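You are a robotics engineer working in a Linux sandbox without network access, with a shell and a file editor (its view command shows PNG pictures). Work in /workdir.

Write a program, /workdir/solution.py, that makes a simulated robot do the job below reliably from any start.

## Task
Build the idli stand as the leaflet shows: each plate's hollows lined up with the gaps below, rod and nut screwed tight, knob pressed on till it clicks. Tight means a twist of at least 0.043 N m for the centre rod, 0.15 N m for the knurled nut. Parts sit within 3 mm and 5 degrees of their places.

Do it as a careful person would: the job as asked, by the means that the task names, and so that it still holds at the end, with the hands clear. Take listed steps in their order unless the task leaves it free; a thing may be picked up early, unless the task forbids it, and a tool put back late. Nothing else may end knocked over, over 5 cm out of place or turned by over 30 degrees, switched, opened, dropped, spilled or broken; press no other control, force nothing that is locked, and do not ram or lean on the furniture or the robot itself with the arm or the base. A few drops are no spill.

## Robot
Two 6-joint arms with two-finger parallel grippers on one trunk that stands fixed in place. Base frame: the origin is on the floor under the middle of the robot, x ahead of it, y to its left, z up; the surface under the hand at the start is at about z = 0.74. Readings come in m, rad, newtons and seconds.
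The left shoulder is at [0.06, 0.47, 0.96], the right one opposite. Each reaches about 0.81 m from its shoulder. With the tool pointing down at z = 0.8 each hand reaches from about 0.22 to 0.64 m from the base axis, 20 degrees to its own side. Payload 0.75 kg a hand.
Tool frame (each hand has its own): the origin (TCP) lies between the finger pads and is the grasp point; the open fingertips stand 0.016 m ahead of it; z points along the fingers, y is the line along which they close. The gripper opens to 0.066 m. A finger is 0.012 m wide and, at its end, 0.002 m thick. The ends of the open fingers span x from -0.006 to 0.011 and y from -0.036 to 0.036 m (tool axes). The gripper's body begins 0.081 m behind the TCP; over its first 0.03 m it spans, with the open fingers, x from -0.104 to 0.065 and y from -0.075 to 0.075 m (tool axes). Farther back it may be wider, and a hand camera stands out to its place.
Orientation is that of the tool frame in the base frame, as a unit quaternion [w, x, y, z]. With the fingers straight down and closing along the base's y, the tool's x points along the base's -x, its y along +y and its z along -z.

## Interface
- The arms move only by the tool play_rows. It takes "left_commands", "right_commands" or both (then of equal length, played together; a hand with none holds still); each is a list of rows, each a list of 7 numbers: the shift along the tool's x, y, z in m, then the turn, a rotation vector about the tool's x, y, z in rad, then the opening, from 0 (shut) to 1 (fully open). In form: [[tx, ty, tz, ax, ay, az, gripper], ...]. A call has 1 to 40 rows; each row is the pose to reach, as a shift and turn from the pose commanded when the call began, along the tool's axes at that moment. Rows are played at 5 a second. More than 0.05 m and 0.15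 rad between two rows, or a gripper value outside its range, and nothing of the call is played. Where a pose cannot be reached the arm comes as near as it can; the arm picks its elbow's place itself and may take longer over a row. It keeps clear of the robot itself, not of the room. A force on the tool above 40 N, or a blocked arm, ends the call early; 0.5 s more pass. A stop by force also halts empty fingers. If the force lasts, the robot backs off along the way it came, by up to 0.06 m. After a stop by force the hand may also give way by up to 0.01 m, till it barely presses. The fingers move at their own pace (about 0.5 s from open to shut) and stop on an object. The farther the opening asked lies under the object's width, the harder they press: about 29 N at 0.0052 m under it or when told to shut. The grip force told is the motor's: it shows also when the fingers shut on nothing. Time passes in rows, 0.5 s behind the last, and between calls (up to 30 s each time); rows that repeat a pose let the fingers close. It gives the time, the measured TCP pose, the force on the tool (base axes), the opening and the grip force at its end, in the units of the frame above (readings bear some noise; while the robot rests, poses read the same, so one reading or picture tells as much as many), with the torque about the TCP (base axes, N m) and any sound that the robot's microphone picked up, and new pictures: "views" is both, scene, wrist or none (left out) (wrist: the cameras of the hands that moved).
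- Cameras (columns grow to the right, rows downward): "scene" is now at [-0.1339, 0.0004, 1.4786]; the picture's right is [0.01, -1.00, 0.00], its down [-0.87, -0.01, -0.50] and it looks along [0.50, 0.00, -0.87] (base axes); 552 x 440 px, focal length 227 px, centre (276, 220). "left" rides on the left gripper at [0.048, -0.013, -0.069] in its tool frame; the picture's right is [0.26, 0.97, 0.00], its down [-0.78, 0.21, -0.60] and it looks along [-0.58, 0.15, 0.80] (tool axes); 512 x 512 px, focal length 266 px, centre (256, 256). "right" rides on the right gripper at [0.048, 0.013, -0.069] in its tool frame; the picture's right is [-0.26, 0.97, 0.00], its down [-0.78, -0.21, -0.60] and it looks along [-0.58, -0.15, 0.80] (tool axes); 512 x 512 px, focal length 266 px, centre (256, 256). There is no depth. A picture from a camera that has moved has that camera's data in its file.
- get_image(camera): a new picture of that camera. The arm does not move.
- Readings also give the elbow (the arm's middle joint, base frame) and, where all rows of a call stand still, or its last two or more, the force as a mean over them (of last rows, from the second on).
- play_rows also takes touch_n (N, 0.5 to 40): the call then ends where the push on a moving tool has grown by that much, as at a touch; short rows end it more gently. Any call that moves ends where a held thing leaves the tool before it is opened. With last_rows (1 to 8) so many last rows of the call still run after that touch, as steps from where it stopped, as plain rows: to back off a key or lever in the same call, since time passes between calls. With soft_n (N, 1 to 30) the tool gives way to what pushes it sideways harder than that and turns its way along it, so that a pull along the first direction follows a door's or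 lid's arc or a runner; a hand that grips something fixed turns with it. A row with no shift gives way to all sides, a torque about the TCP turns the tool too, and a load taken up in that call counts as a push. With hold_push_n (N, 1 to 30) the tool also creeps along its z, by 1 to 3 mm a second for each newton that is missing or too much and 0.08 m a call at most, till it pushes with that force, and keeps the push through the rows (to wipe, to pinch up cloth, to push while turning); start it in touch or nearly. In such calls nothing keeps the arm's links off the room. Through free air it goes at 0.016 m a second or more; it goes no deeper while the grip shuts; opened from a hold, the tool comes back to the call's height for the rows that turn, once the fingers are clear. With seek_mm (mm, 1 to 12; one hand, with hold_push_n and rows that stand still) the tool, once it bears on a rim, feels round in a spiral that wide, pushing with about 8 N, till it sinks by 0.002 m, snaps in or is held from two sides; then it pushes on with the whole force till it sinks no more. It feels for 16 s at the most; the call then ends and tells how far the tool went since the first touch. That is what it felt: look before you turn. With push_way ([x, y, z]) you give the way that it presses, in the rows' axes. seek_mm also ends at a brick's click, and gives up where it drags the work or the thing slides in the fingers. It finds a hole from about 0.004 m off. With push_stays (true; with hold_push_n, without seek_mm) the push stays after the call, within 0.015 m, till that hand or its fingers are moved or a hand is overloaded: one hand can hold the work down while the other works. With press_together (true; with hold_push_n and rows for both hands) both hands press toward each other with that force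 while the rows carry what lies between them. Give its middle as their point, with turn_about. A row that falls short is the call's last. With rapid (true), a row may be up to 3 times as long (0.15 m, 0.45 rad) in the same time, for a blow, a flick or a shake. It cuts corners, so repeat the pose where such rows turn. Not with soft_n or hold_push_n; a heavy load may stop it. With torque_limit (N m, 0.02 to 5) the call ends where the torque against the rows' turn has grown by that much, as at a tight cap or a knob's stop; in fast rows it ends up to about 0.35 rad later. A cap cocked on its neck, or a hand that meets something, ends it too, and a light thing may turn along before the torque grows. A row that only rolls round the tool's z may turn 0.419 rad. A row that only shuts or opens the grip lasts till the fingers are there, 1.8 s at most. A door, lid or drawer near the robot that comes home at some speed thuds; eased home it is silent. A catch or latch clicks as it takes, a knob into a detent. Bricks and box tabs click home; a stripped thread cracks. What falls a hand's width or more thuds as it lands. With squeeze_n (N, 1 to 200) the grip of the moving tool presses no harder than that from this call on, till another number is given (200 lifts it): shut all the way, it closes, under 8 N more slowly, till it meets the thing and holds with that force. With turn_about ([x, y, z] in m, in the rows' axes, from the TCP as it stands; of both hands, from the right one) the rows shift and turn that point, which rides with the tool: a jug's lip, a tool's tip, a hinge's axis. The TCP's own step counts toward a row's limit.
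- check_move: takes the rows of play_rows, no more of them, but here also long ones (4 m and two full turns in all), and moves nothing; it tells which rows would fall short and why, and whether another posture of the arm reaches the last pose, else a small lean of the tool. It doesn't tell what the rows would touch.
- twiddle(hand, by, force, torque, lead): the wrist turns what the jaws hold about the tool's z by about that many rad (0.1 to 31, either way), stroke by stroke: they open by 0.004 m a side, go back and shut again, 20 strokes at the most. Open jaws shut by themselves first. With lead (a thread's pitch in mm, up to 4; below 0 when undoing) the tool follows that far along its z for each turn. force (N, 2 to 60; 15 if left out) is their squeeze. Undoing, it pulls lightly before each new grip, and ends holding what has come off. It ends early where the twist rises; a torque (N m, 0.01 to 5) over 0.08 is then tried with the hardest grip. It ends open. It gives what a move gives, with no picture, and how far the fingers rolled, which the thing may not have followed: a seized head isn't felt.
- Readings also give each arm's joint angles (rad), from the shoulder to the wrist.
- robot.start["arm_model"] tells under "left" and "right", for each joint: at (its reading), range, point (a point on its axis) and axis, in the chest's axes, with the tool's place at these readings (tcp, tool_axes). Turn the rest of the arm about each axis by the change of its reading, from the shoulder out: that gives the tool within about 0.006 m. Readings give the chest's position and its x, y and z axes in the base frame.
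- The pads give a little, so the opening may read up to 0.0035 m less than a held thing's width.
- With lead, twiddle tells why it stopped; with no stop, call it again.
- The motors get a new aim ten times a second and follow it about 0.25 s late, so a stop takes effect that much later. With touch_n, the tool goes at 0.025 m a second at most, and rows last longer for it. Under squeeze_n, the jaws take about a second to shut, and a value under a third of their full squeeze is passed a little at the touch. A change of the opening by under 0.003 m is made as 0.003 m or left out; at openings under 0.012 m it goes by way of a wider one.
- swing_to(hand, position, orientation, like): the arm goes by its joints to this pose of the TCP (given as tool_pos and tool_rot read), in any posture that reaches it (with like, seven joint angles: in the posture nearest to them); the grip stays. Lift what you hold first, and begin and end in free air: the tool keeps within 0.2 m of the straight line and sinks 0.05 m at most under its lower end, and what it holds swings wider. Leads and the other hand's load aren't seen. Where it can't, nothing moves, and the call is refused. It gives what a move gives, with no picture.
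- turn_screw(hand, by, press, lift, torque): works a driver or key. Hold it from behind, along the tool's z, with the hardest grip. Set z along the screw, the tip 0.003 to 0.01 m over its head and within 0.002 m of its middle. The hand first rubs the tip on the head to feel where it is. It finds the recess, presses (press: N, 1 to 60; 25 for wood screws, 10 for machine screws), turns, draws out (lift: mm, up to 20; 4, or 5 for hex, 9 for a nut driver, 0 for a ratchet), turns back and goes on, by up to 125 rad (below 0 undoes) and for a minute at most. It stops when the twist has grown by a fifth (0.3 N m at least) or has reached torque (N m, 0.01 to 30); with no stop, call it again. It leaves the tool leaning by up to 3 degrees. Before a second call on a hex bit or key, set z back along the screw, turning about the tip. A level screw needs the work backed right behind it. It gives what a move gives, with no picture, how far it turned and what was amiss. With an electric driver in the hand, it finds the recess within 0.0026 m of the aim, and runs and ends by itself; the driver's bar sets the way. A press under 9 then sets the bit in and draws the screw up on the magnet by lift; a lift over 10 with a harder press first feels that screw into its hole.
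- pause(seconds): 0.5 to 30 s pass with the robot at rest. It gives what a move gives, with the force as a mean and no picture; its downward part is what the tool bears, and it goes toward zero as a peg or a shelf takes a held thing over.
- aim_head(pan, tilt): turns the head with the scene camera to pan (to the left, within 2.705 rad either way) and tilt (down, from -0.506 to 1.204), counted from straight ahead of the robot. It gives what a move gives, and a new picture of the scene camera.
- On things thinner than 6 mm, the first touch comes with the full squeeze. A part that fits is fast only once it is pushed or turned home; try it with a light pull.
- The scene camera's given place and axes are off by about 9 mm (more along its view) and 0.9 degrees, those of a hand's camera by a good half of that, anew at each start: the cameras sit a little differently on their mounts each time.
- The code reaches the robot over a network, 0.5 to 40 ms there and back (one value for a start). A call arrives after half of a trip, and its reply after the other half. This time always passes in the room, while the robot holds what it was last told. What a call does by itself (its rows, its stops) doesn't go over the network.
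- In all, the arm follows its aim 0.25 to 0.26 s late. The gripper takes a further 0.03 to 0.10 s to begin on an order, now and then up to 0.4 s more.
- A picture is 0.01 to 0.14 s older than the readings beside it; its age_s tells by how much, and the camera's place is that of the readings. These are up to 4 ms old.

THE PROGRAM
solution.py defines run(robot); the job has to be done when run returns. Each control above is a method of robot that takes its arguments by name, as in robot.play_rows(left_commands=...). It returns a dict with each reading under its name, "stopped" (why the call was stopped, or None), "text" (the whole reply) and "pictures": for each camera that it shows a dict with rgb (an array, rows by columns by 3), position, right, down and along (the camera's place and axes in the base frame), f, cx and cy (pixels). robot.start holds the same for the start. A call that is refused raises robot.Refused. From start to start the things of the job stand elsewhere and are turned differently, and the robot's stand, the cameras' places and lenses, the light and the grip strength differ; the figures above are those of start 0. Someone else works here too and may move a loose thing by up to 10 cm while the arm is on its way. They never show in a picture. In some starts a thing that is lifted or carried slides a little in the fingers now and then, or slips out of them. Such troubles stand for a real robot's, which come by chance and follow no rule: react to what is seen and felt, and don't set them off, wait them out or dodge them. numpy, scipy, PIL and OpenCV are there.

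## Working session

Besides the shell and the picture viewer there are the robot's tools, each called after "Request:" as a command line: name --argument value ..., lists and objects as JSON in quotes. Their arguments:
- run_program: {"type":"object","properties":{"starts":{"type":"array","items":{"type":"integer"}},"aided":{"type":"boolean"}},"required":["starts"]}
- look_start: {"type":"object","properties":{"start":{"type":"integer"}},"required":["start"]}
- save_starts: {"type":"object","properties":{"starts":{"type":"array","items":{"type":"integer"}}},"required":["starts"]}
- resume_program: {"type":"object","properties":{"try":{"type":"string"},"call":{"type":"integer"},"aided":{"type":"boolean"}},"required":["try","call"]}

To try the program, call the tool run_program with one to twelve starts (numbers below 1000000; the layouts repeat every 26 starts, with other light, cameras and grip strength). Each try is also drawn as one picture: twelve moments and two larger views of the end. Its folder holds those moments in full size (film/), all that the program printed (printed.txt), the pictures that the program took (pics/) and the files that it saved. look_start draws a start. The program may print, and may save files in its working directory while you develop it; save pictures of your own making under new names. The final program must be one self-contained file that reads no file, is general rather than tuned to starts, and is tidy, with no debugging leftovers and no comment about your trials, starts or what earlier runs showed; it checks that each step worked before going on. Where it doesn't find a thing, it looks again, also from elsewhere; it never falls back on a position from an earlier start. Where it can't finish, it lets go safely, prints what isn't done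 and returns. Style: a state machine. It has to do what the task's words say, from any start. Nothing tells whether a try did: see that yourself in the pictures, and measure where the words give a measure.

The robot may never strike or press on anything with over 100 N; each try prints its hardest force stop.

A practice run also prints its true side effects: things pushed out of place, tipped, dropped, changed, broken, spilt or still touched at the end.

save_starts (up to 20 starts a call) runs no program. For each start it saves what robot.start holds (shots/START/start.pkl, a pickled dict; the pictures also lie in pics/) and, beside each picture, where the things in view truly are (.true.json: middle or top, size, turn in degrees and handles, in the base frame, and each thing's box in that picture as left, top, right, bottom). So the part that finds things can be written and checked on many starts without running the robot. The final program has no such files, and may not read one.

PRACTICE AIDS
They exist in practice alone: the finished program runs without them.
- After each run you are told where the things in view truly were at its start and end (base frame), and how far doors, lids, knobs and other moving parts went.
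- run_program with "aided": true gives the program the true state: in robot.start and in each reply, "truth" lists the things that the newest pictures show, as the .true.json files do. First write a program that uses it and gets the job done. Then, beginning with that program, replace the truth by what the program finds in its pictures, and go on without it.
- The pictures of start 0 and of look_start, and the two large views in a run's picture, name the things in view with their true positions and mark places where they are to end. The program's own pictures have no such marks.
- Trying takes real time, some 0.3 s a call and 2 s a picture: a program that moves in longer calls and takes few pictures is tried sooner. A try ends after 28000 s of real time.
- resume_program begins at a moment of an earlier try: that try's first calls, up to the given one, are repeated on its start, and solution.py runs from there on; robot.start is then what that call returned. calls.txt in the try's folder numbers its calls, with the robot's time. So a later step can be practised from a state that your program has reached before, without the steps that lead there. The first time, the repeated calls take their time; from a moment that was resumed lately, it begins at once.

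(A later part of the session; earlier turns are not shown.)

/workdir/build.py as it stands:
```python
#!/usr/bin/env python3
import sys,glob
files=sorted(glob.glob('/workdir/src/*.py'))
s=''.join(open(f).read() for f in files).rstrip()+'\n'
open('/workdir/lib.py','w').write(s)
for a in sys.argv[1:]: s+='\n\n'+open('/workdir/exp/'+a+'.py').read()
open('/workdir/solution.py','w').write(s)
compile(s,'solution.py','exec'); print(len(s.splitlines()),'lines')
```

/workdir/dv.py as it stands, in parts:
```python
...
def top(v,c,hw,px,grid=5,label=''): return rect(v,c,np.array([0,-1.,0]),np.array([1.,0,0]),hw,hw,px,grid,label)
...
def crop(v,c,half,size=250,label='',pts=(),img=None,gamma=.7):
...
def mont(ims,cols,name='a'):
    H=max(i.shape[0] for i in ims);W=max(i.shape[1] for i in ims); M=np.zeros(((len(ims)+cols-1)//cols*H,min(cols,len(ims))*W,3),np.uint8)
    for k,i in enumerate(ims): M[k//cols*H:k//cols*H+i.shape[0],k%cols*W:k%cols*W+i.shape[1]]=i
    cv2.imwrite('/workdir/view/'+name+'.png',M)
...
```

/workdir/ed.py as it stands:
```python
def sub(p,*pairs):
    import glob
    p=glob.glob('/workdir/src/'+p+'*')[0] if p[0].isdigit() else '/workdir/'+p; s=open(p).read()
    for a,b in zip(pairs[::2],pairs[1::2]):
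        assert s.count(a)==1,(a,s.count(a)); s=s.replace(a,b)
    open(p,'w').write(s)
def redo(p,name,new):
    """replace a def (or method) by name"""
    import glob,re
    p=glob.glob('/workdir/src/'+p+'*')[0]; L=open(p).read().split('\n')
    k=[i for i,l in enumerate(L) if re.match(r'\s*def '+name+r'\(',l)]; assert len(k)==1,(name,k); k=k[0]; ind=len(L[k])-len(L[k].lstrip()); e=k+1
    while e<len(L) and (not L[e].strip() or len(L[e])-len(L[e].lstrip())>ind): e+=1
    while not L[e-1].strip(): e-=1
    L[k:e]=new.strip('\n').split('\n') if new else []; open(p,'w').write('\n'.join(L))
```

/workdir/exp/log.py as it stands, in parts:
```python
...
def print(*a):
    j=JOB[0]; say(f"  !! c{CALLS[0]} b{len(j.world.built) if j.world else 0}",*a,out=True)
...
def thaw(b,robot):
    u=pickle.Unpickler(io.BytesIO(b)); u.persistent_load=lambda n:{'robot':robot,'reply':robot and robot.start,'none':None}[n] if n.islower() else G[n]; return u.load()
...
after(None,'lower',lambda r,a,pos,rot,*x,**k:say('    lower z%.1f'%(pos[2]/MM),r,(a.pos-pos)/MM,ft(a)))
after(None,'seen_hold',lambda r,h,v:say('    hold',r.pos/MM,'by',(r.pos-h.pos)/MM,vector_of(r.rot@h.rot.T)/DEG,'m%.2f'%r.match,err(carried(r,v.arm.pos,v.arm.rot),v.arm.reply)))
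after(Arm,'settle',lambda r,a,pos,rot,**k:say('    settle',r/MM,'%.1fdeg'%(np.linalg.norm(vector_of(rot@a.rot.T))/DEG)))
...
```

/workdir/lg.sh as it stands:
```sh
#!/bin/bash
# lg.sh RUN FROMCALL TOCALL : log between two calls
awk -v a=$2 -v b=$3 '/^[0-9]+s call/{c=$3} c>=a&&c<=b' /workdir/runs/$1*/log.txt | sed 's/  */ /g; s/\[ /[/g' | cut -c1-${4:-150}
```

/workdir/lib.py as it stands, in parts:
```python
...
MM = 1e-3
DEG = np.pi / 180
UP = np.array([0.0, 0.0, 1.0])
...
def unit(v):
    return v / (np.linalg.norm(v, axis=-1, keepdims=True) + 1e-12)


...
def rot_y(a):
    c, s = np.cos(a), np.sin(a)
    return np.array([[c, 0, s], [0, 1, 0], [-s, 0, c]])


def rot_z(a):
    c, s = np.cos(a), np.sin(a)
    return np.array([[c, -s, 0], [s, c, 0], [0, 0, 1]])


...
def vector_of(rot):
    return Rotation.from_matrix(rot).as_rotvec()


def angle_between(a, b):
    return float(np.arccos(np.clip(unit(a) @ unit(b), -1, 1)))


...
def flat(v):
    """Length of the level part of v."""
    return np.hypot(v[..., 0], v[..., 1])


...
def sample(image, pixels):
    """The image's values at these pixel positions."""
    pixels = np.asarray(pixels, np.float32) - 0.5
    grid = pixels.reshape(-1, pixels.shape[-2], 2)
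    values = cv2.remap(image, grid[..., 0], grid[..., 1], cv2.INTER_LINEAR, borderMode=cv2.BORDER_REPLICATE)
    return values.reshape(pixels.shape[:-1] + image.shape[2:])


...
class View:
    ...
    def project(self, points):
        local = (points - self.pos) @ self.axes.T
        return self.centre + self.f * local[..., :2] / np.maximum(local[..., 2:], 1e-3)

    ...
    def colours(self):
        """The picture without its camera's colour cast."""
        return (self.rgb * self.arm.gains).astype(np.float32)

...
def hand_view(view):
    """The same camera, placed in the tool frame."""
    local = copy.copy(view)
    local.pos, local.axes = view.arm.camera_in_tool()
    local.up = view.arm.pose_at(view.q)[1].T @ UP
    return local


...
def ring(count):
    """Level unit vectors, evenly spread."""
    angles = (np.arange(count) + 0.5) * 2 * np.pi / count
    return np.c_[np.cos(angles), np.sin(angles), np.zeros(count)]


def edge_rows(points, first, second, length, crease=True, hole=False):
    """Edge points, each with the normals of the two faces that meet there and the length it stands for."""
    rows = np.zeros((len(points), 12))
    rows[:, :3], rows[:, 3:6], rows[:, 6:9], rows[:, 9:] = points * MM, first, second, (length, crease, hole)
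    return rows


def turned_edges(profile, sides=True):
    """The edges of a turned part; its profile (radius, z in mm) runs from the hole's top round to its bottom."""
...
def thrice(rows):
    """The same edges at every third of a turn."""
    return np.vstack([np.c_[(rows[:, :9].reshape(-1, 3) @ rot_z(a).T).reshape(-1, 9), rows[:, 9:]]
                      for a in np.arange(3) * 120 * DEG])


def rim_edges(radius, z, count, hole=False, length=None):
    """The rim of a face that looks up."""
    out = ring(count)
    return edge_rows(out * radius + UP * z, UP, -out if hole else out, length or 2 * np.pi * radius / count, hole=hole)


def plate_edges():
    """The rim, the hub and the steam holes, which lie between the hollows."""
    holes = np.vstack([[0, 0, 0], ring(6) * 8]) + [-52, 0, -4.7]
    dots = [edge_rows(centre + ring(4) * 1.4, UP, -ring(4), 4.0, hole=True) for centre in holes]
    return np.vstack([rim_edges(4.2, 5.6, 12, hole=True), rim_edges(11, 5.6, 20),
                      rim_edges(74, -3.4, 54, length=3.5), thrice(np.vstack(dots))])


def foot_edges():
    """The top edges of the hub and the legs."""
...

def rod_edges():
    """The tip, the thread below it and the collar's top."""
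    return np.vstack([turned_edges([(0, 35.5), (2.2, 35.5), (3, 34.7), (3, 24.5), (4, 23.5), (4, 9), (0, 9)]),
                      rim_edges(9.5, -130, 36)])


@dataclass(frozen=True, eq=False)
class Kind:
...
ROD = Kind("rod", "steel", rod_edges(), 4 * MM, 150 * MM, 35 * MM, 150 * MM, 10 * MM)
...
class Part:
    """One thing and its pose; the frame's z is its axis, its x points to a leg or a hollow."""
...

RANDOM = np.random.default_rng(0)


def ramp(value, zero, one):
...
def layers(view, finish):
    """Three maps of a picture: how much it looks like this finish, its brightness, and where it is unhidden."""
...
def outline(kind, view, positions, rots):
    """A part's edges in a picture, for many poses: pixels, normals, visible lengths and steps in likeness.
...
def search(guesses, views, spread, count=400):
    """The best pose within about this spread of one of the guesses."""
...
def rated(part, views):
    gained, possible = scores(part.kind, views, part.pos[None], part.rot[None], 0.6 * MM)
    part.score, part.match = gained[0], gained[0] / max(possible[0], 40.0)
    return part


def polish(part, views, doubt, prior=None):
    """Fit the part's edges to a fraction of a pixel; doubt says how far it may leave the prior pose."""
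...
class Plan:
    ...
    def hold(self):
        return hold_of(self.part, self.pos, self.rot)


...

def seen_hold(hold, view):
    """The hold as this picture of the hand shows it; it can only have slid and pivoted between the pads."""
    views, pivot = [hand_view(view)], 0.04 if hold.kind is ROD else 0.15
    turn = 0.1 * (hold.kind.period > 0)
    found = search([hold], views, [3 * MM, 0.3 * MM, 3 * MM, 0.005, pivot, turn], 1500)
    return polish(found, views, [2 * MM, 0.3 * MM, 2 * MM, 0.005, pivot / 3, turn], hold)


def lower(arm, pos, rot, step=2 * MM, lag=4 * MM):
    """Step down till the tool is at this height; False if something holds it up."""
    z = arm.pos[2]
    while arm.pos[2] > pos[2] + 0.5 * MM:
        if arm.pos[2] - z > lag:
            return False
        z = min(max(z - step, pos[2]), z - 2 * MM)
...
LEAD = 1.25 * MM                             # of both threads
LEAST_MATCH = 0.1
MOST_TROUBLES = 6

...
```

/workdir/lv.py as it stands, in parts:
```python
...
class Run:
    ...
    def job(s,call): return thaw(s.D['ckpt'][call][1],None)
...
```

```bash
cd /workdir; cat > t.py <<'E'
from lv import *
ims=[]
R=Run('035_start4')
for n,e in enumerate(R.E):
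    if e['state'] in('plant_rod',) or (e['state']=='pick' and n<36): print(n,e['state'],e['call'])
E
OMP_NUM_THREADS=1 python3 t.py; ./lg.sh 035_start4 100 125; grep -h "plan.*rod" runs/035*/log.txt | cut -c1-100 | uniq; grep -h -A6 PLANT_ROD runs/035*/log.txt | grep hold | cut -c1-170
```

```text
22 pick 55
23 pick 57
25 pick 77
26 pick 79
29 pick 101
30 pick 103
31 pick 105
32 plant_rod 115
35 pick 147
281s call 113 PLANT_ROD built 1
 pic 32 l
 hold [9.4 0.1 13.5] by [4.9 0.1 0.3] [-0.1 1.7 -0. ] m-0.14 ERR [-14. 1.2] tt3 z[0.781, 0.967]
 >> stopped in row 2 (left hand): the force on the tool passed its limit at 41 N (the readings are from after the stop); the commanded pose is now the
 !! c125 b1 PLANT_ROD: the left arm was stopped: stopped in row 2 (left hand): the force on the tool passed its limit at 41 N (the readings are from a
293s call 125 RECOVER built 1
    plan left rod [393.1 123.4 902. ] y0 m0.00 pitch 0.52 cost 0.3 
    plan left rod [393.1 125.4 902. ] y0 m0.00 pitch 0.52 cost 0.3 
    plan left rod [393.1 123.4 902. ] y0 m0.00 pitch 0.52 cost 0.3 
    plan left rod [342.1 174.1 902. ] y0 m0.00 pitch 0.26 cost 0.0 
    plan left rod [390.5 129.2 902. ] y0 m0.00 pitch 0.26 cost 0.0 
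    plan left rod [333.7 124.9 902. ] y0 m0.00 pitch 0.00 cost 0.0 
    plan left rod [454.9 259.9 882. ] y-30 m0.00 pitch 0.00 cost 0.0 
    plan left rod [345.5  77.8 902. ] y0 m0.00 pitch 0.39 cost 0.0 
    plan right rod [343.8  20.  902. ] y0 m0.00 pitch 0.26 cost 0.0 
    plan right rod [436.5  52.3 902. ] y0 m0.00 pitch 0.52 cost 0.2 
    plan right rod [436.5  50.3 902. ] y0 m0.00 pitch 0.52 cost 0.2 
    hold [ 4.1  0.  13.5] by [0.6 0.  0.5] [-0.1 -0.8  0. ] m0.37  ERR [-2.9  1.4] tt1 z[0.803, 0.988]
    hold [ 2.5 -0.  12.2] by [-0.8 -0.  -0. ] [-0.  -0.1 -0. ] m0.24  ERR [-2.9  3.8] tt0 z[0.805, 0.99]
    hold [ 9.4  0.1 13.5] by [4.9 0.1 0.3] [-0.1  1.7 -0. ] m-0.14  ERR [-14.    1.2] tt3 z[0.781, 0.967]
    hold [13.8 -0.1 14.3] by [ 4.4 -0.2  0.8] [0.4 1.7 0. ] m0.27  ERR [-14.3   3.7] tt5 z[0.764, 0.95]
    hold [ 3.9  0.  12.6] by [-0.1  0.   0.8] [-0.1 -0.1 -0. ] m0.09  ERR [ 0.4 -5.1] tt0 z[0.803, 0.988]
    hold [ 3.5 -0.1 12.9] by [-0.4 -0.1  0.7] [-0.  -0.6 -0. ] m0.15  ERR [-3.3 -5.9] tt1 z[0.801, 0.987]
    hold [ 3.5 -0.2 13. ] by [-0.1 -0.1  0.1] [-0. -0.  0.] m0.13  ERR [-2.8 -5.5] tt0 z[0.799, 0.984]
```

```bash
cd /workdir; cat > t.py <<'E'
from lv import *
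ims=[]
for r in ('035_start4','035_start2','035_start6','035_start7','035_start1'):
    R=Run(r)
    n=[n for n,e in enumerate(R.E) if e['state']=='plant_rod'][0]
    v=R[n]; h=v.job.hold; hv=hand_view(v)
    px,_,L,st=outline(ROD,hv,h.pos[None],h.rot[None])
    im=(255*np.clip(v.colours()/230,0,1)**.7).astype(np.uint8)[...,::-1].copy()
    for p in px[0][L[0]>0]: cv2.circle(im,(int(p[0]),int(p[1])),1,(0,0,255),-1)
    cv2.putText(im,f"{r} {n} pitch {np.arctan2(-h.rot[0,2],-h.rot[2,2]):.2f}",(3,14),0,.5,(0,255,255),1); ims.append(cv2.resize(im,(440,440),interpolation=cv2.INTER_AREA))
R=Run('035_start0'); n=[n for n,e in enumerate(R.E) if e['state']=='pick'and len(thaw(e['job'],None).world.built)==1][1]
v=R[n]; ims.append(cv2.resize((255*np.clip(v.colours()/230,0,1)**.7).astype(np.uint8)[...,::-1],(440,440),interpolation=cv2.INTER_AREA))
mont(ims,3)
E
OMP_NUM_THREADS=1 python3 t.py
```

```text
(no output)
```

View /workdir/view/a.png

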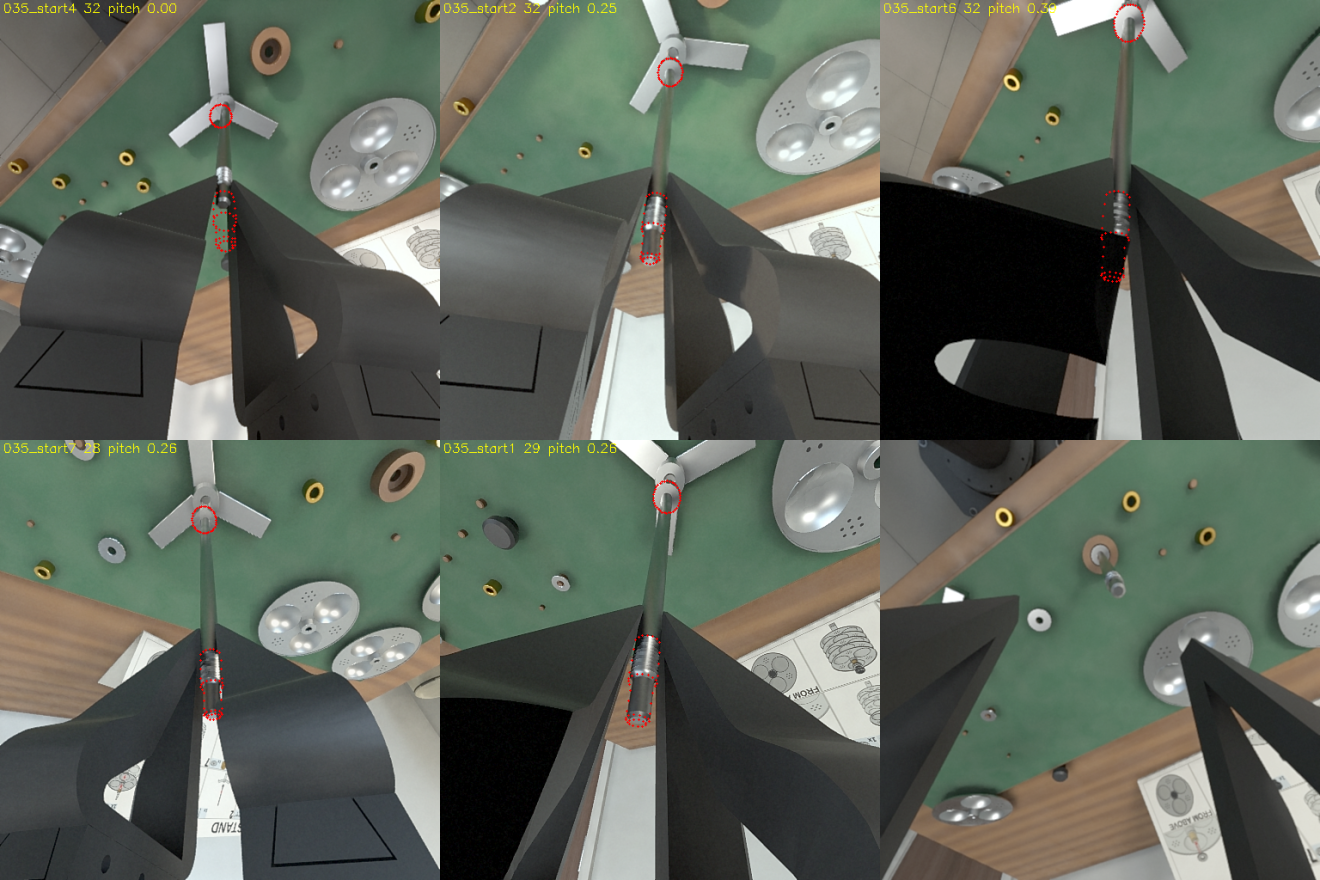

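```bash
cd /workdir; for s in 1 2 6 7; do grep -B1 "    hold" runs/035_start$s/log.txt | grep -v "^--" | paste - - | sed 's/  */ /g; s/\[ /[/g' | awk -v s=$s '{print s,$0}' | cut -c1-125; done
```

```text
1  pic 24 r	 hold [5.6 0.1 14.7] by [-0.7 0.1 0.7] [-0.1 -0.6 0.1] m0.64 ERR [-2.2 1.4] dy0 tt0 z[0.794, 0.823]
1  pic 29 l	 hold [4.1 0. 13.5] by [0.6 0. 0.5] [-0.1 -0.8 0. ] m0.37 ERR [-2.9 1.4] tt1 z[0.803, 0.988]
1  pic 35 l	 hold [6. -0.1 12.9] by [-0.4 -0.1 -0.3] [0.6 -0.8 0.2] m0.16 ERR [-2. 0.2] dy0 tt1 z[0.967, 0.993]
1  pic 40 r	 hold [4.9 -0. 14. ] by [-1.4 -0. 1. ] [-0. 3.3 0. ] m0.30 ERR [-0.2 0.9] tt1 z[0.977, 0.993]
1  pic 41 r	 hold [5.8 -0. 14.7] by [0.9 -0. 0.7] [-0. -0.4 -0. ] m0.35 ERR [1. -0.2] tt2 z[0.791, 0.807]
1  pic 45 r	 hold [4.3 -0. 11.9] by [-0.3 -0. -0.3] [-0. -0.6 -0. ] m0.36 ERR [-1.1 1.2] tt1 z[0.985, 1.001]
1  pic 49 r	 hold [6.5 -0. 12.6] by [0.1 -0. -0. ] [0.3 0. 0.1] m0.33 ERR [-1. 1.] dy0 tt2 z[0.967, 0.997]
1  pic 50 r	 hold [10. -0. 15.7] by [3.5 0. 3.1] [-0.7 -0.1 -0.7] m0.40 ERR [1.2 2. ] dy0 tt2 z[0.782, 0.812]
1  pic 54 l	 hold [6.5 0.1 13.8] by [0.3 0.1 0.1] [0.1 0.1 0. ] m0.46 ERR [-2. 0.] dy0 tt1 z[0.969, 0.995]
1  pic 59 r	 hold [5. -0. 11.8] by [-0.3 -0. -0.8] [0. -0.4 -0. ] m0.35 ERR [-1.3 0.9] tt0 z[0.98, 0.995]
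1  pic 60 r	 hold [4.9 -0. 12.4] by [-0. 0. 0.6] [0. 0. 0.] m0.21 ERR [-0.5 0.8] tt1 z[0.795, 0.811]
1  pic 89 r	 hold [5.5 -0.1 12.8] by [-0.2 -0.1 0.4] [-0. -0.6 0. ] m0.29 ERR [-0.9 1.2] tt1 z[0.988, 1.003]
1  pic 90 r	 hold [6.9 -0.2 14.5] by [1.4 -0.1 1.7] [0. 1.2 0. ] m0.43 ERR [-0.4 -0.4] tt1 z[0.797, 0.812]
1  pic 94 r	 hold [4.5 -0. 11.2] by [-0.2 -0. -0.8] [0. -0.5 -0. ] m0.37 ERR [-1.3 1.4] tt0 z[0.977, 0.993]
1  pic 98 r	 hold [6.2 -0.1 14. ] by [-0.4 -0.1 0.5] [0. -0.1 0.1] m0.14 ERR [-1.4 0.8] dy0 tt0 z[0.968, 0.993]
1  pic 102 r	 hold [3.9 -0.1 13.2] by [-1.1 -0.1 0.8] [-0. 1.6 0. ] m0.35 ERR [-1. 0.6] tt1 z[0.988, 1.003]
1  pic 107 l	 hold [5.1 0.1 14.1] by [-0. 0.1 0.3] [0.1 -0.1 0.3] m0.67 ERR [-1.9 0.8] dy1 tt0 z[0.967, 0.992]
1  pic 112 r	 hold [5.8 -0.1 14.2] by [0.3 -0.1 1.4] [0. -1.7 -0. ] m0.41 ERR [-1.5 0.9] tt1 z[0.98, 0.996]
1  pic 116 r	 hold [1.7 0. 11.2] by [-4.1 0. -2.8] [-0.5 11.8 -0.3] m-0.09 ERR [-1.8 1.5] dy1 tt1 z[0.969, 0.995]
2  pic 24 l	 hold [5.3 0. 13.6] by [-2. 0. -3.3] [-0. -1. -0.] m0.58 ERR [-5.5 3.6] tt0 z[0.802, 0.817]
2  pic 27 r	 hold [4.7 -0.2 14.4] by [-0.1 -0.2 0.3] [-0.3 -1.3 -0.9] m0.36 ERR [-2.6 3.5] dy0 tt1 z[0.791, 0.821]
2  pic 32 l	 hold [2.5 -0. 12.2] by [-0.8 -0. -0. ] [-0. -0.1 -0. ] m0.24 ERR [-2.9 3.8] tt0 z[0.805, 0.99]
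2  pic 39 l	 hold [6.7 0.1 13.6] by [-0.4 0.1 0.1] [-2.3 0.1 -1.7] m0.31 ERR [-3.6 3. ] dy1 tt1 z[0.967, 0.994]
2  pic 43 l	 hold [5.8 -0. 11.9] by [-0.4 -0. -1.1] [0. 2. -0.] m0.16 ERR [-2.6 3.2] tt0 z[0.979, 0.994]
2  pic 47 l	 hold [6. -0. 13.4] by [-0.1 -0. 0.4] [3.7 -0.2 2.9] m0.28 ERR [-2.9 3.2] dy1 tt0 z[0.966, 0.991]
2  pic 52 r	 hold [4.6 -0. 13.2] by [-0.8 -0. -0.2] [0. -0.3 0. ] m0.28 ERR [-2.3 3.8] tt0 z[0.98, 0.996]
2  pic 81 r	 hold [4.6 -0. 14.3] by [-0.2 -0. -0.1] [9. -0.4 12. ] m0.44 ERR [-2.7 3.4] dy1 tt0 z[0.967, 0.991]
2  pic 85 r	 hold [4.6 -0.1 12.5] by [-0.4 -0.1 0.2] [0. -0.2 0. ] m0.37 ERR [-2.1 3.9] tt0 z[0.981, 0.996]
2  pic 90 l	 hold [5.3 0. 14.7] by [0.1 0. 0.2] [-0.2 -0.1 -0.1] m0.67 ERR [-3.5 3.1] dy1 tt0 z[0.968, 0.993]
2  pic 95 r	 hold [3.5 -0. 12.3] by [-1.7 -0. 0.2] [0. 0.2 0. ] m0.26 ERR [-2.1 4.8] tt2 z[0.992, 1.007]
2  pic 124 r	 hold [5.7 -0.1 14.4] by [-0.1 -0.1 0.8] [2.5 -0. 3.1] m0.46 ERR [-2.9 3.7] dy0 tt1 z[0.966, 0.992]
2  pic 125 r	 hold [5.8 0. 14.1] by [0.2 0.1 -0.4] [0.4 3.5 1.3] m0.55 ERR [2.1 4.9] dy1 tt4 z[0.788, 0.826]
2  pic 129 r	 hold [6.1 -0.1 14.2] by [0.4 -0.1 0.1] [0.3 0. 0.1] m0.50 ERR [-2.1 3.6] dy1 tt0 z[0.967, 0.993]
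2  pic 134 l	 hold [3.2 0. 12.8] by [0.6 0. -0.4] [-0. -0.4 -0. ] m0.54 ERR [-4.4 1. ] tt178 z[0.979, 0.995]
2  pic 139 r	 hold [3.6 0. 11.3] by [-1.3 0. -0. ] [-0. 2. -0.] m0.13 ERR [-2.1 4.2] tt14 z[0.986, 0.995]
2  pic 144 l	 hold [4.4 0.1 12.9] by [-1. 0.1 -0.6] [0. -0.3 0. ] m0.44 ERR [-2.6 2.7] tt0 z[0.981, 0.994]
2  pic 150 r	 hold [4.9 -0. 12.2] by [-1.3 -0. 0.5] [0. -1.5 0. ] m0.43 ERR [-1.7 3.5] tt0 z[0.98, 1.007]
6  pic 24 r	 hold [3.5 -0. 13.3] by [0. -0. 0.6] [0. -0.5 0. ] m0.58 ERR [1.9 -3.8] tt1 z[0.797, 0.81]
6  pic 27 r	 hold [4.1 0. 14.6] by [0. 0. 0.3] [-0. -0.1 0.1] m0.60 ERR [0.2 -2.2] dy0 tt0 z[0.796, 0.824]
6  pic 32 l	 hold [3.9 0. 12.6] by [-0.1 0. 0.8] [-0.1 -0.1 -0. ] m0.09 ERR [0.4 -5.1] tt0 z[0.803, 0.988]
6  pic 39 r	 hold [1.1 -0. 10.7] by [-4.7 -0. -2.6] [0. 6.1 0. ] m-0.05 ERR [1.5 -2.7] dy-1 tt0 z[0.968, 0.993]
6  pic 40 r	 hold [5.5 -0. 14.2] by [4.4 0. 3.4] [5.1 6. 2.8] m0.02 ERR [1.9 -4.1] dy-15 tt1 z[0.788, 0.815]
6  pic 44 l	 hold [6.8 0. 12.2] by [0.6 0. -0.5] [0.3 0.3 0.4] m0.23 ERR [0.2 -5.6] dy0 tt1 z[0.966, 0.993]
7  pic 24 r	 hold [3.3 -0.1 14.7] by [0.1 -0.1 0.4] [0. 0.2 -0.2] m0.64 ERR [-4. -5.8] dy-1 tt1 z[0.792, 0.822]
7  pic 28 r	 hold [3.5 -0.1 12.9] by [-0.4 -0.1 0.7] [-0. -0.6 -0. ] m0.15 ERR [-3.3 -5.9] tt1 z[0.801, 0.987]
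7  pic 29 r	 hold [3.5 -0.2 13. ] by [-0.1 -0.1 0.1] [-0. -0. 0.] m0.13 ERR [-2.8 -5.5] tt0 z[0.799, 0.984]
7  pic 35 r	 hold [6.3 0. 13.3] by [-0.1 0. 0.3] [-0.3 -0. -0.2] m0.30 ERR [-3.2 -5.2] dy-0 tt0 z[0.968, 0.994]
7  pic 64 r	 hold [8.3 -0.1 15.8] by [-1.2 -0.1 0.5] [0. 1.8 0. ] m0.19 ERR [0.3 -2.7] tt36 z[1.021, 1.046]
7  pic 65 r	 hold [7.9 -0.2 16.7] by [-0.4 -0.1 0.8] [-0. 1.1 0. ] m0.26 ERR [-2.5 -5.3] tt72 z[0.921, 0.945]
7  pic 66 r	 hold [8.1 -0.1 15. ] by [0.2 0. -1.6] [0. -1.9 0. ] m0.32 ERR [-2.4 -7.8] tt136 z[1.142, 1.167]
7  pic 67 r	 hold [8.3 -0.2 16. ] by [0.2 -0. 1. ] [-0. 1.5 0. ] m0.30 ERR [0.1 -6.8] tt78 z[0.922, 0.943]
```

```bash
cd /workdir; cat > t.py <<'E'
from lv import *
ims=[]
for r,n in (('035_start1',116),('035_start6',39),('035_start2',81),('035_start2',139),('035_start1',98),('035_start1',107)):
    R=Run(r)
    v=R[n]; h=v.job.hold; hv=hand_view(v)
    px,_,L,st=outline(h.kind,hv,h.pos[None],h.rot[None])
    im=(255*np.clip(v.colours()/230,0,1)**.7).astype(np.uint8)[...,::-1].copy()
    for p in px[0][L[0]>0]: cv2.circle(im,(int(p[0]),int(p[1])),1,(0,0,255),-1)
    cv2.putText(im,f"{r} {n} pitch {np.arctan2(-h.rot[0,2],-h.rot[2,2]):.2f} m{rated(h,[hv]).match:.2f}",(3,14),0,.5,(0,255,255),1); ims.append(im[:330])
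mont(ims,3)
E
OMP_NUM_THREADS=1 python3 t.py
```

```text
(no output)
```

View /workdir/view/a.png

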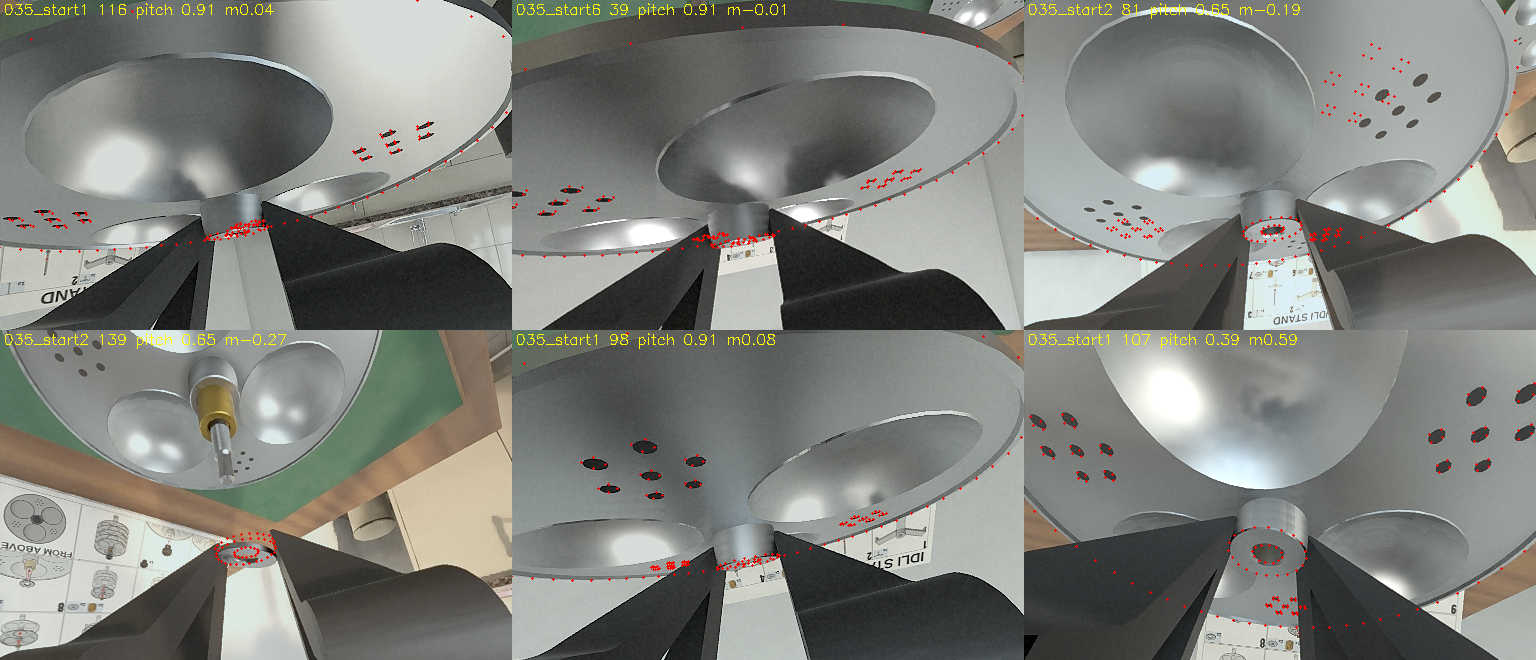

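```bash
cd /workdir; grep -B9 "pic 81 " runs/035_start2/log.txt | sed 's/  */ /g; s/\[ /[/g' | cut -c1-130; cat > t.py <<'E'
from lv import *
V=[]
for r,ns in (('035_start1',(116,107,98,54,49)),('035_start2',(90,129,47)),('035_start7',(35,))):
    R=Run(r)
    for n in ns:
        v=R[n]; hv=hand_view(v); h=polish(v.job.hold,[hv],[.001,.0003,.001,.005,.02,.1]); V.append((hv,h))
out=ring(60)
def circles(x): return np.vstack([(out*x[1]+[x[0],0,x[2]])@rot_z(a).T for a in np.arange(3)*120*DEG])*MM
best=[]
for c in np.arange(40,48,.5):
  for rad in np.arange(21,28,.25):
    for z in (-5.5,-5,-4.5,-4):
        s=0
        for hv,h in V:
            im=layers(hv,'steel'); a,b=(sample(im,hv.project(h.pos+circles((c,rad+d,z))@h.rot.T)) for d in (-.4,.4))
            k=np.abs(a[:,1]-b[:,1])/(a[:,1]+b[:,1]+.2); s+=((k/(k+.1)-.2)*a[:,2]*b[:,2]).sum()
        best.append((s,c,rad,z))
best.sort(reverse=True); print(np.array(best[:6]))
ims=[]
for hv,h in V[:6]:
    im=(255*np.clip(hv.colours()/230,0,1)**.7).astype(np.uint8)[...,::-1].copy()
    for p in hv.project(h.pos+circles(best[0][1:])@h.rot.T): cv2.circle(im,(int(p[0]),int(p[1])),1,(0,0,255),-1)
    ims.append(im[:280])
mont(ims,3)
E
OMP_NUM_THREADS=1 python3 t.py
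```

```text
 stand plate [413.8 76.1 825.2] y175 m0.42 ERR [-2.2 4.1] dy1 tt0 z[0.807, 0.831]
 pic 79 r
 saw plate [685.7 -312.8 767.3] y113 t10@1 m0.65 ERR [3.7 7.2] dy0 tt10 z[0.734, 0.788]
 pic 80 r
 saw plate [685.6 -312.8 767.3] y4 t10@1 m0.20 ERR [3.6 7.2] dy11 tt10 z[0.734, 0.788]
 settle [-0.5 0.2 -0.2] 0.3deg
 settle [0.5 -0.5 0.3] 0.3deg
 grip 0 z782.1 F[-7.5 -1.1 3.5] Tz-0.07 gap20.7 fg31.1
944s call 472 THREAD built 6
 pic 81 r
[[183.78  40.5   26.5   -4.5 ]
 [162.77  40.5   26.25  -4.5 ]
 [157.04  41.    26.5   -4.5 ]
 [151.13  40.5   26.75  -5.  ]
 [148.09  41.    26.75  -4.5 ]
 [145.13  40.5   26.75  -4.5 ]]
```

View /workdir/view/a.png

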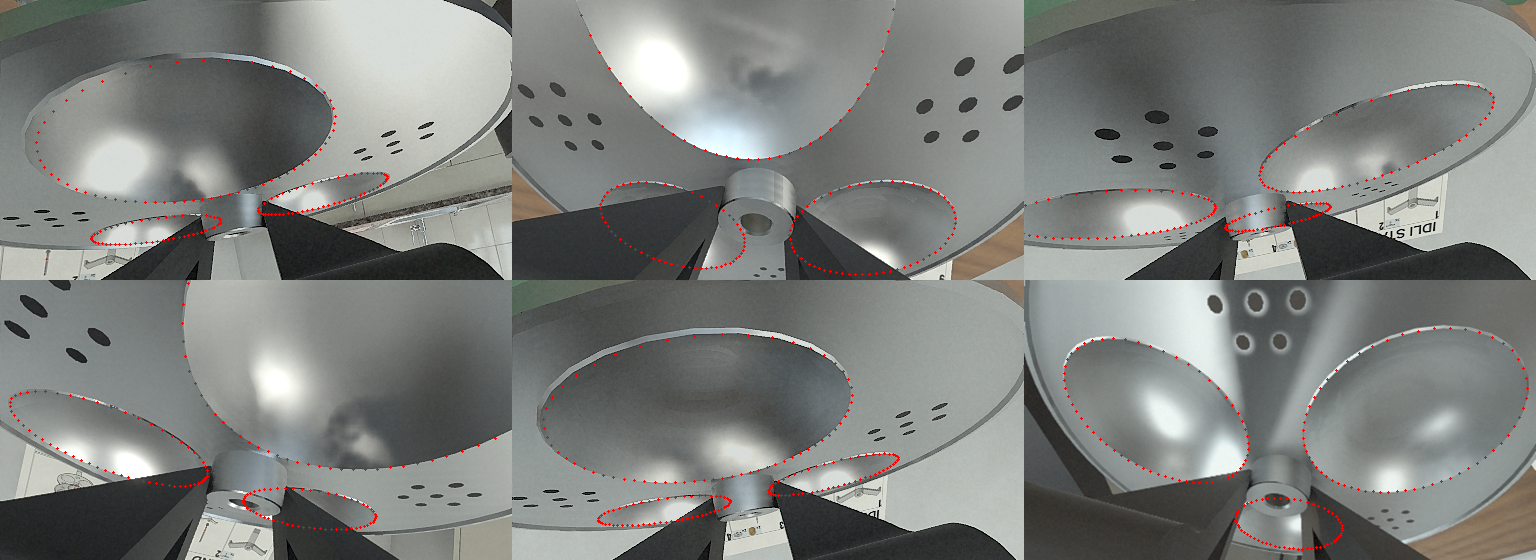

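```bash
cd /workdir
python3 - <<'E'
from ed import *
redo('35','plate_edges','''
def plate_edges():
    """The rim, the hub, the hollows and the steam holes between them."""
    holes = np.vstack([[0, 0, 0], ring(6) * 8]) + [-52, 0, -4.7]
    dots = [edge_rows(centre + ring(4) * 1.4, UP, -ring(4), 2.5, hole=True) for centre in holes]
    hollow = edge_rows(ring(26) * 26.5 + [40.5, 0, -4.5], UP, unit(UP - 0.02 * ring(26)), 6.4)
    return np.vstack([rim_edges(4.2, 5.6, 12, hole=True), rim_edges(11, 5.6, 20),
                      rim_edges(74, -3.4, 54, length=3.5), thrice(np.vstack(dots + [hollow]))])
''')
redo('35','rod_edges','''
def rod_edges():
    """The tip, the thread below it, the shaft and the collar's top."""
    shaft = [(4, z) for z in range(9, -131, -35)]
    return np.vstack([turned_edges([(0, 35.5), (2.2, 35.5), (3, 34.7), (3, 24.5), (4, 23.5), (4, 9), (0, 9)]),
                      rim_edges(9.5, -130, 36)])
''') if 0 else None
redo('50','seen_hold','''
def seen_hold(hold, view):
    """The hold as this picture of the hand shows it; it can only have slid and pivoted between the pads."""
    views, long = [hand_view(view)], hold.kind is ROD
    pivot, turn = 0.1 if long else 0.3, 0.1 * (hold.kind.period > 0)
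    doubt = [1.5 * MM, 0.3 * MM, 1.5 * MM, 0.005, pivot / 8, turn]
    slid = [Part(hold.kind, hold.pos - hold.axis * way * MM, hold.rot) for way in range(0, 34 if long else 8, 2)]
    found = search(slid, views, [2.5 * MM, 0.3 * MM, 2.5 * MM, 0.005, pivot, 2 * turn], 4000)
    kept = polish(search([hold], views, np.multiply(doubt, 0.7), 300), views, doubt, hold)
    found = polish(found, views, doubt)
    if found.match > max(kept.match + 0.06, LEAST_MATCH):
        return found
    return kept if kept.match > 0 else hold
''')
sub('60','LEAST_MATCH = 0.1\n','')
sub('37','RANDOM = np.random.default_rng(0)\n','RANDOM = np.random.default_rng(0)\nLEAST_MATCH = 0.1                            # a part that matches less is not there\n')
E
./build.py; cat > t.py <<'E'
from lv import *
rng=np.random.default_rng(1)
for r in ('035_start1','035_start2','035_start4','035_start6','035_start7'):
    R=Run(r)
    for n,e in enumerate(R.E):
        if e['state'] not in('thread','plant_rod','set_down'): continue
        v=R[n]; h=v.job.hold
        if h is None or e['gap']>.03: continue
        a=seen_hold(h,v); errs=[]
        for k in range(4):
            L=h.kind is ROD
            p=Part(h.kind,a.pos+a.axis*rng.uniform(0,.025 if L else .005)+rng.normal(size=3)*[.001,0,.001],rot_y(rng.uniform(-1,1)*(.06 if L else .2))@a.rot)
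            b=seen_hold(p,v); low=lambda h:h.pos-h.axis*h.kind.below
            d=a.rot.T@(low(b)-low(a)); errs.append("%.1f/%.0f/%.0f"%(flat(d)/MM,d[2]/MM,angle_between(a.axis,b.axis)/DEG))
        print(r[-1],n,h.kind.name[:3],'%.2f'%np.arctan2(-h.rot[0,2],-h.rot[2,2]),((a.pos-h.pos)/MM).round(1)[::2],'%.1f'%(vector_of(a.rot@h.rot.T)[1]/DEG),'m%.2f'%a.match,*errs)
E
time OMP_NUM_THREADS=1 python3 t.py
```

```text
1798 lines
1 24 foo 0.53 [-0.7  0.6] -0.6 m0.64 0.2/0/1 0.2/0/1 0.2/0/1 0.3/0/1
1 29 rod 0.26 [-0.1  1. ] -0.5 m0.36 0.1/1/1 0.0/-1/0 0.1/-1/0 0.1/1/1
1 30 rod 0.24 [ 0.3 -0.3] -0.0 m0.32 0.0/0/0 0.0/1/1 0.0/-0/0 0.0/0/0
1 35 pla 0.91 [ 0.1 -0.3] 0.2 m0.19 0.1/-0/0 0.1/-0/0 0.0/0/0 0.1/0/0
1 40 sle 0.91 [-1.2 -0.7] -0.4 m0.34 3.2/0/6 1.7/-0/1 1.3/-0/1 0.3/-0/2
1 41 sle 0.96 [1.2 3. ] 10.5 m0.58 0.6/1/7 1.6/0/4 0.6/-0/4 0.7/0/1
1 45 sle 0.91 [-0.2 -0.6] -0.6 m0.34 0.3/-0/4 1.4/-1/5 1.1/-0/6 0.3/-1/4
1 49 pla 0.91 [ 0.1 -0. ] -0.0 m0.32 0.0/0/0 1.6/4/8 0.3/5/9 0.9/3/8
1 50 pla 0.91 [3.6 3. ] -0.2 m0.36 0.2/-0/0 0.2/-0/0 0.2/-0/0 0.2/-0/0
1 54 pla 0.78 [0.3 0.1] 0.1 m0.40 0.1/0/0 0.1/0/0 0.1/0/0 0.2/0/0
1 59 sle 0.91 [-0.3 -0.7] -0.4 m0.35 0.2/-1/4 0.3/-0/3 0.8/0/1 3.0/-1/3
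1 60 sle 0.90 [-1.5  4.5] 1.9 m0.43 1.0/-0/3 0.7/-0/3 1.1/-0/6 1.4/-0/3
1 89 sle 0.78 [-1.   2.5] 0.4 m0.55 2.4/-1/1 1.3/-0/0 1.1/-0/0 1.1/-0/0
1 90 sle 0.77 [0.9 2.3] -2.9 m0.61 2.6/-1/4 2.2/-1/4 2.2/-1/4 0.9/-1/0
1 94 sle 0.91 [-0.2 -0.6] -0.5 m0.37 0.4/-2/18 0.3/0/1 0.3/-1/4 0.9/0/1
1 98 pla 0.91 [-0.4  0.5] -0.1 m0.13 0.3/-0/0 0.1/0/0 0.4/0/0 0.7/0/0
1 102 sle 0.78 [-1.9  2.3] 0.4 m0.47 1.5/-0/3 1.2/-0/2 2.2/-1/3 1.5/-0/2
1 107 pla 0.39 [0.  0.3] -0.1 m0.57 0.0/0/0 0.1/-0/0 0.0/0/0 0.1/0/0
1 112 sle 0.78 [-0.6  3.3] -4.3 m0.52 1.8/-1/0 1.2/0/4 1.0/-1/0 0.5/-1/2
1 116 pla 0.91 [ 0.3 -1.1] -0.6 m0.33 0.1/0/0 0.7/-0/1 2.2/2/7 0.1/-0/1
2 24 sle 0.01 [-2.3 -2.5] -0.6 m0.56 0.7/2/2 1.0/4/4 0.5/2/1 0.9/3/2
2 27 foo 0.52 [ 0.1 -0. ] -1.3 m0.43 0.1/0/0 0.0/0/0 0.5/-0/0 0.0/-0/0
2 32 rod 0.25 [-0.7 -0.1] -0.2 m0.24 0.1/-0/0 0.1/2/1 0.0/0/0 0.2/-0/0
2 33 rod 0.25 [ 0.2 -0.3] 0.2 m0.14 0.2/-0/0 0.2/1/1 0.1/-0/0 0.1/1/0
2 39 pla 0.91 [-0.5  0.2] 0.0 m0.29 0.1/-0/0 0.4/-0/0 0.0/0/0 0.4/-0/0
2 43 sle 0.91 [0.1 1.3] 14.6 m0.33 0.2/-1/5 1.3/-0/4 3.5/-0/2 3.0/-0/2
2 47 pla 0.91 [-0.1  0.6] -0.2 m0.24 0.2/0/0 0.3/-0/0 0.1/-0/0 0.5/-0/0
2 52 sle 0.77 [-2.3  3.2] -3.2 m0.63 1.0/-0/0 0.9/-0/0 0.9/-0/0 1.9/-1/3
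2 81 pla 0.65 [-0.2 -0.1] -0.4 m0.36 0.0/0/0 0.0/-0/0 0.0/-0/0 0.0/-0/0
2 85 sle 0.65 [-2.1  3.4] -4.5 m0.44 2.9/1/9 0.5/1/4 0.1/0/0 1.1/-1/1
2 90 pla 0.52 [0.1 0.2] -0.0 m0.55 0.0/0/0 0.0/0/0 0.0/-0/0 0.0/0/0
2 95 sle 0.68 [-3.1  3. ] -3.0 m0.47 1.4/-1/1 1.2/-1/1 0.7/-0/1 1.2/-0/1
2 124 pla 0.65 [-0.1  0.8] -0.0 m0.39 0.0/-0/0 0.0/0/0 0.0/-0/0 0.0/0/0
2 125 pla 0.65 [ 0.2 -0.4] 3.5 m0.52 0.0/-0/0 0.0/-0/0 0.0/-0/0 0.0/-0/0
2 129 pla 0.65 [0.4 0.1] 0.0 m0.42 0.0/0/0 0.0/0/0 0.0/0/0 0.0/0/0
2 134 sle 1.19 [ 0.5 -0.3] -0.2 m0.55 2.4/2/11 2.3/2/11 1.4/0/1 2.2/1/11
2 139 was 0.65 [-1.9 -0.9] 0.0 m0.11 0.6/-0/5 0.0/5/9 0.3/-1/3 1.7/1/5
2 144 nut 0.52 [-1.  -0.6] -0.2 m0.44 1.9/-1/1 0.9/-0/2 1.3/1/0 0.5/-0/1
2 150 kno 0.65 [-1.1  0.3] -1.2 m0.42 0.9/-0/1 0.6/-0/0 0.9/-0/1 0.8/-0/1
4 24 sle -0.01 [0.2 0.1] -1.1 m0.52 0.4/-1/0 0.3/-0/0 0.6/1/0 0.2/-0/1
4 27 foo 0.26 [0.1 0.1] 0.5 m0.61 0.0/0/0 0.0/0/0 0.2/-0/1 0.0/0/0
4 32 rod 0.00 [0. 0.] 0.0 m0.00 4.5/18/2 4.5/22/1 3.0/1/1 6.7/18/2
4 33 rod 0.03 [ 0.4 31.7] 2.3 m0.23 0.2/3/1 2.3/11/1 2.0/9/1 0.8/8/1
4 34 rod 0.06 [-1.6 29.8] 10.7 m0.13 5.9/20/3 1.5/7/1 2.1/8/1 6.4/23/2
6 24 nut 0.13 [0.1 0.6] -0.3 m0.58 0.2/-0/1 0.6/-1/1 0.1/0/1 0.1/0/0
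6 27 foo 0.26 [0.  0.3] -0.2 m0.60 0.1/0/0 0.0/0/0 0.1/0/0 0.0/0/0
6 32 rod 0.39 [9.5 6.8] -4.2 m0.16 3.7/16/1 3.8/17/1 2.9/12/1 0.2/0/0
6 33 rod 0.39 [0. 0.] 0.0 m0.09 0.4/7/0 2.5/5/1 7.7/0/3 1.5/7/0
6 39 pla 0.91 [ 0.1 -0.2] 0.2 m0.23 0.2/-1/10 0.5/0/1 0.7/3/6 0.5/3/6
6 40 pla 1.02 [0. 0.] 0.0 m-0.05 1.2/-0/8 1.0/5/1 1.8/2/5 0.5/2/2
6 44 pla 0.91 [ 0.6 -0.3] 0.3 m0.26 0.2/-0/0 0.2/-0/0 0.2/-0/0 0.1/0/1
7 24 foo -0.00 [0.2 0.4] 0.1 m0.65 0.3/-0/1 0.2/0/1 0.3/0/1 0.1/0/0
7 28 rod 0.26 [-0.7  0.3] -0.4 m0.14 0.1/1/1 0.3/0/1 8.3/15/3 1.2/5/0
7 29 rod 0.25 [-0.   0.1] -0.0 m0.13 0.2/1/1 0.8/2/0 4.6/-13/1 0.6/1/0
7 30 rod 0.25 [ 0.4 -0.3] 0.3 m0.02 8.0/19/3 6.6/17/2 4.3/16/2 3.7/23/2
7 35 pla 0.91 [-0.   0.3] -0.0 m0.27 0.1/0/0 0.2/0/0 0.1/0/0 0.2/-0/0
7 64 sle 0.91 [-1.3  0.8] 4.4 m0.30 0.3/-0/3 4.3/-1/4 5.3/-1/4 3.7/-1/1
7 65 sle 0.94 [-0.3  0.4] 1.3 m0.24 0.8/0/2 0.4/-0/1 0.5/-0/6 0.6/-0/2
7 66 sle 0.96 [ 0.1 -1.7] -0.6 m0.36 3.0/1/3 0.3/0/2 1.2/-0/1 1.0/0/2
7 67 sle 0.93 [0.3 0.9] 1.3 m0.31 0.3/0/0 0.2/-0/2 2.4/-1/1 1.8/0/6
real	3m53.269s
user	2m50.622s
sys	1m6.156s
```

```bash
cd /workdir; cat > t.py <<'E'
from lv import *
ims=[];im2=[]
for r,n in (('035_start2',52),('035_start2',43),('035_start2',95),('035_start1',112),('035_start1',45),('035_start2',139)):
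    R=Run(r); v=R[n]; h=v.job.hold; hv=hand_view(v); a=seen_hold(h,v)
    P=[]
    for p in (h,a):
        px,_,L,st=outline(p.kind,hv,p.pos[None],p.rot[None]); P.append(px[0][(L[0]>0)])
    ims.append(crop(hv,h.pos,.02,250,f'{n} {a.match:.2f}',P))
    l=layers(hv,h.kind.finish); im2.append(crop(hv,h.pos,.02,250,'',P[:1],img=(l[...,0]*.7+.3)*255*(.5+.5*l[...,2])))
mont(ims+im2,6)
E
OMP_NUM_THREADS=1 python3 t.py
```

```text
(no output)
```

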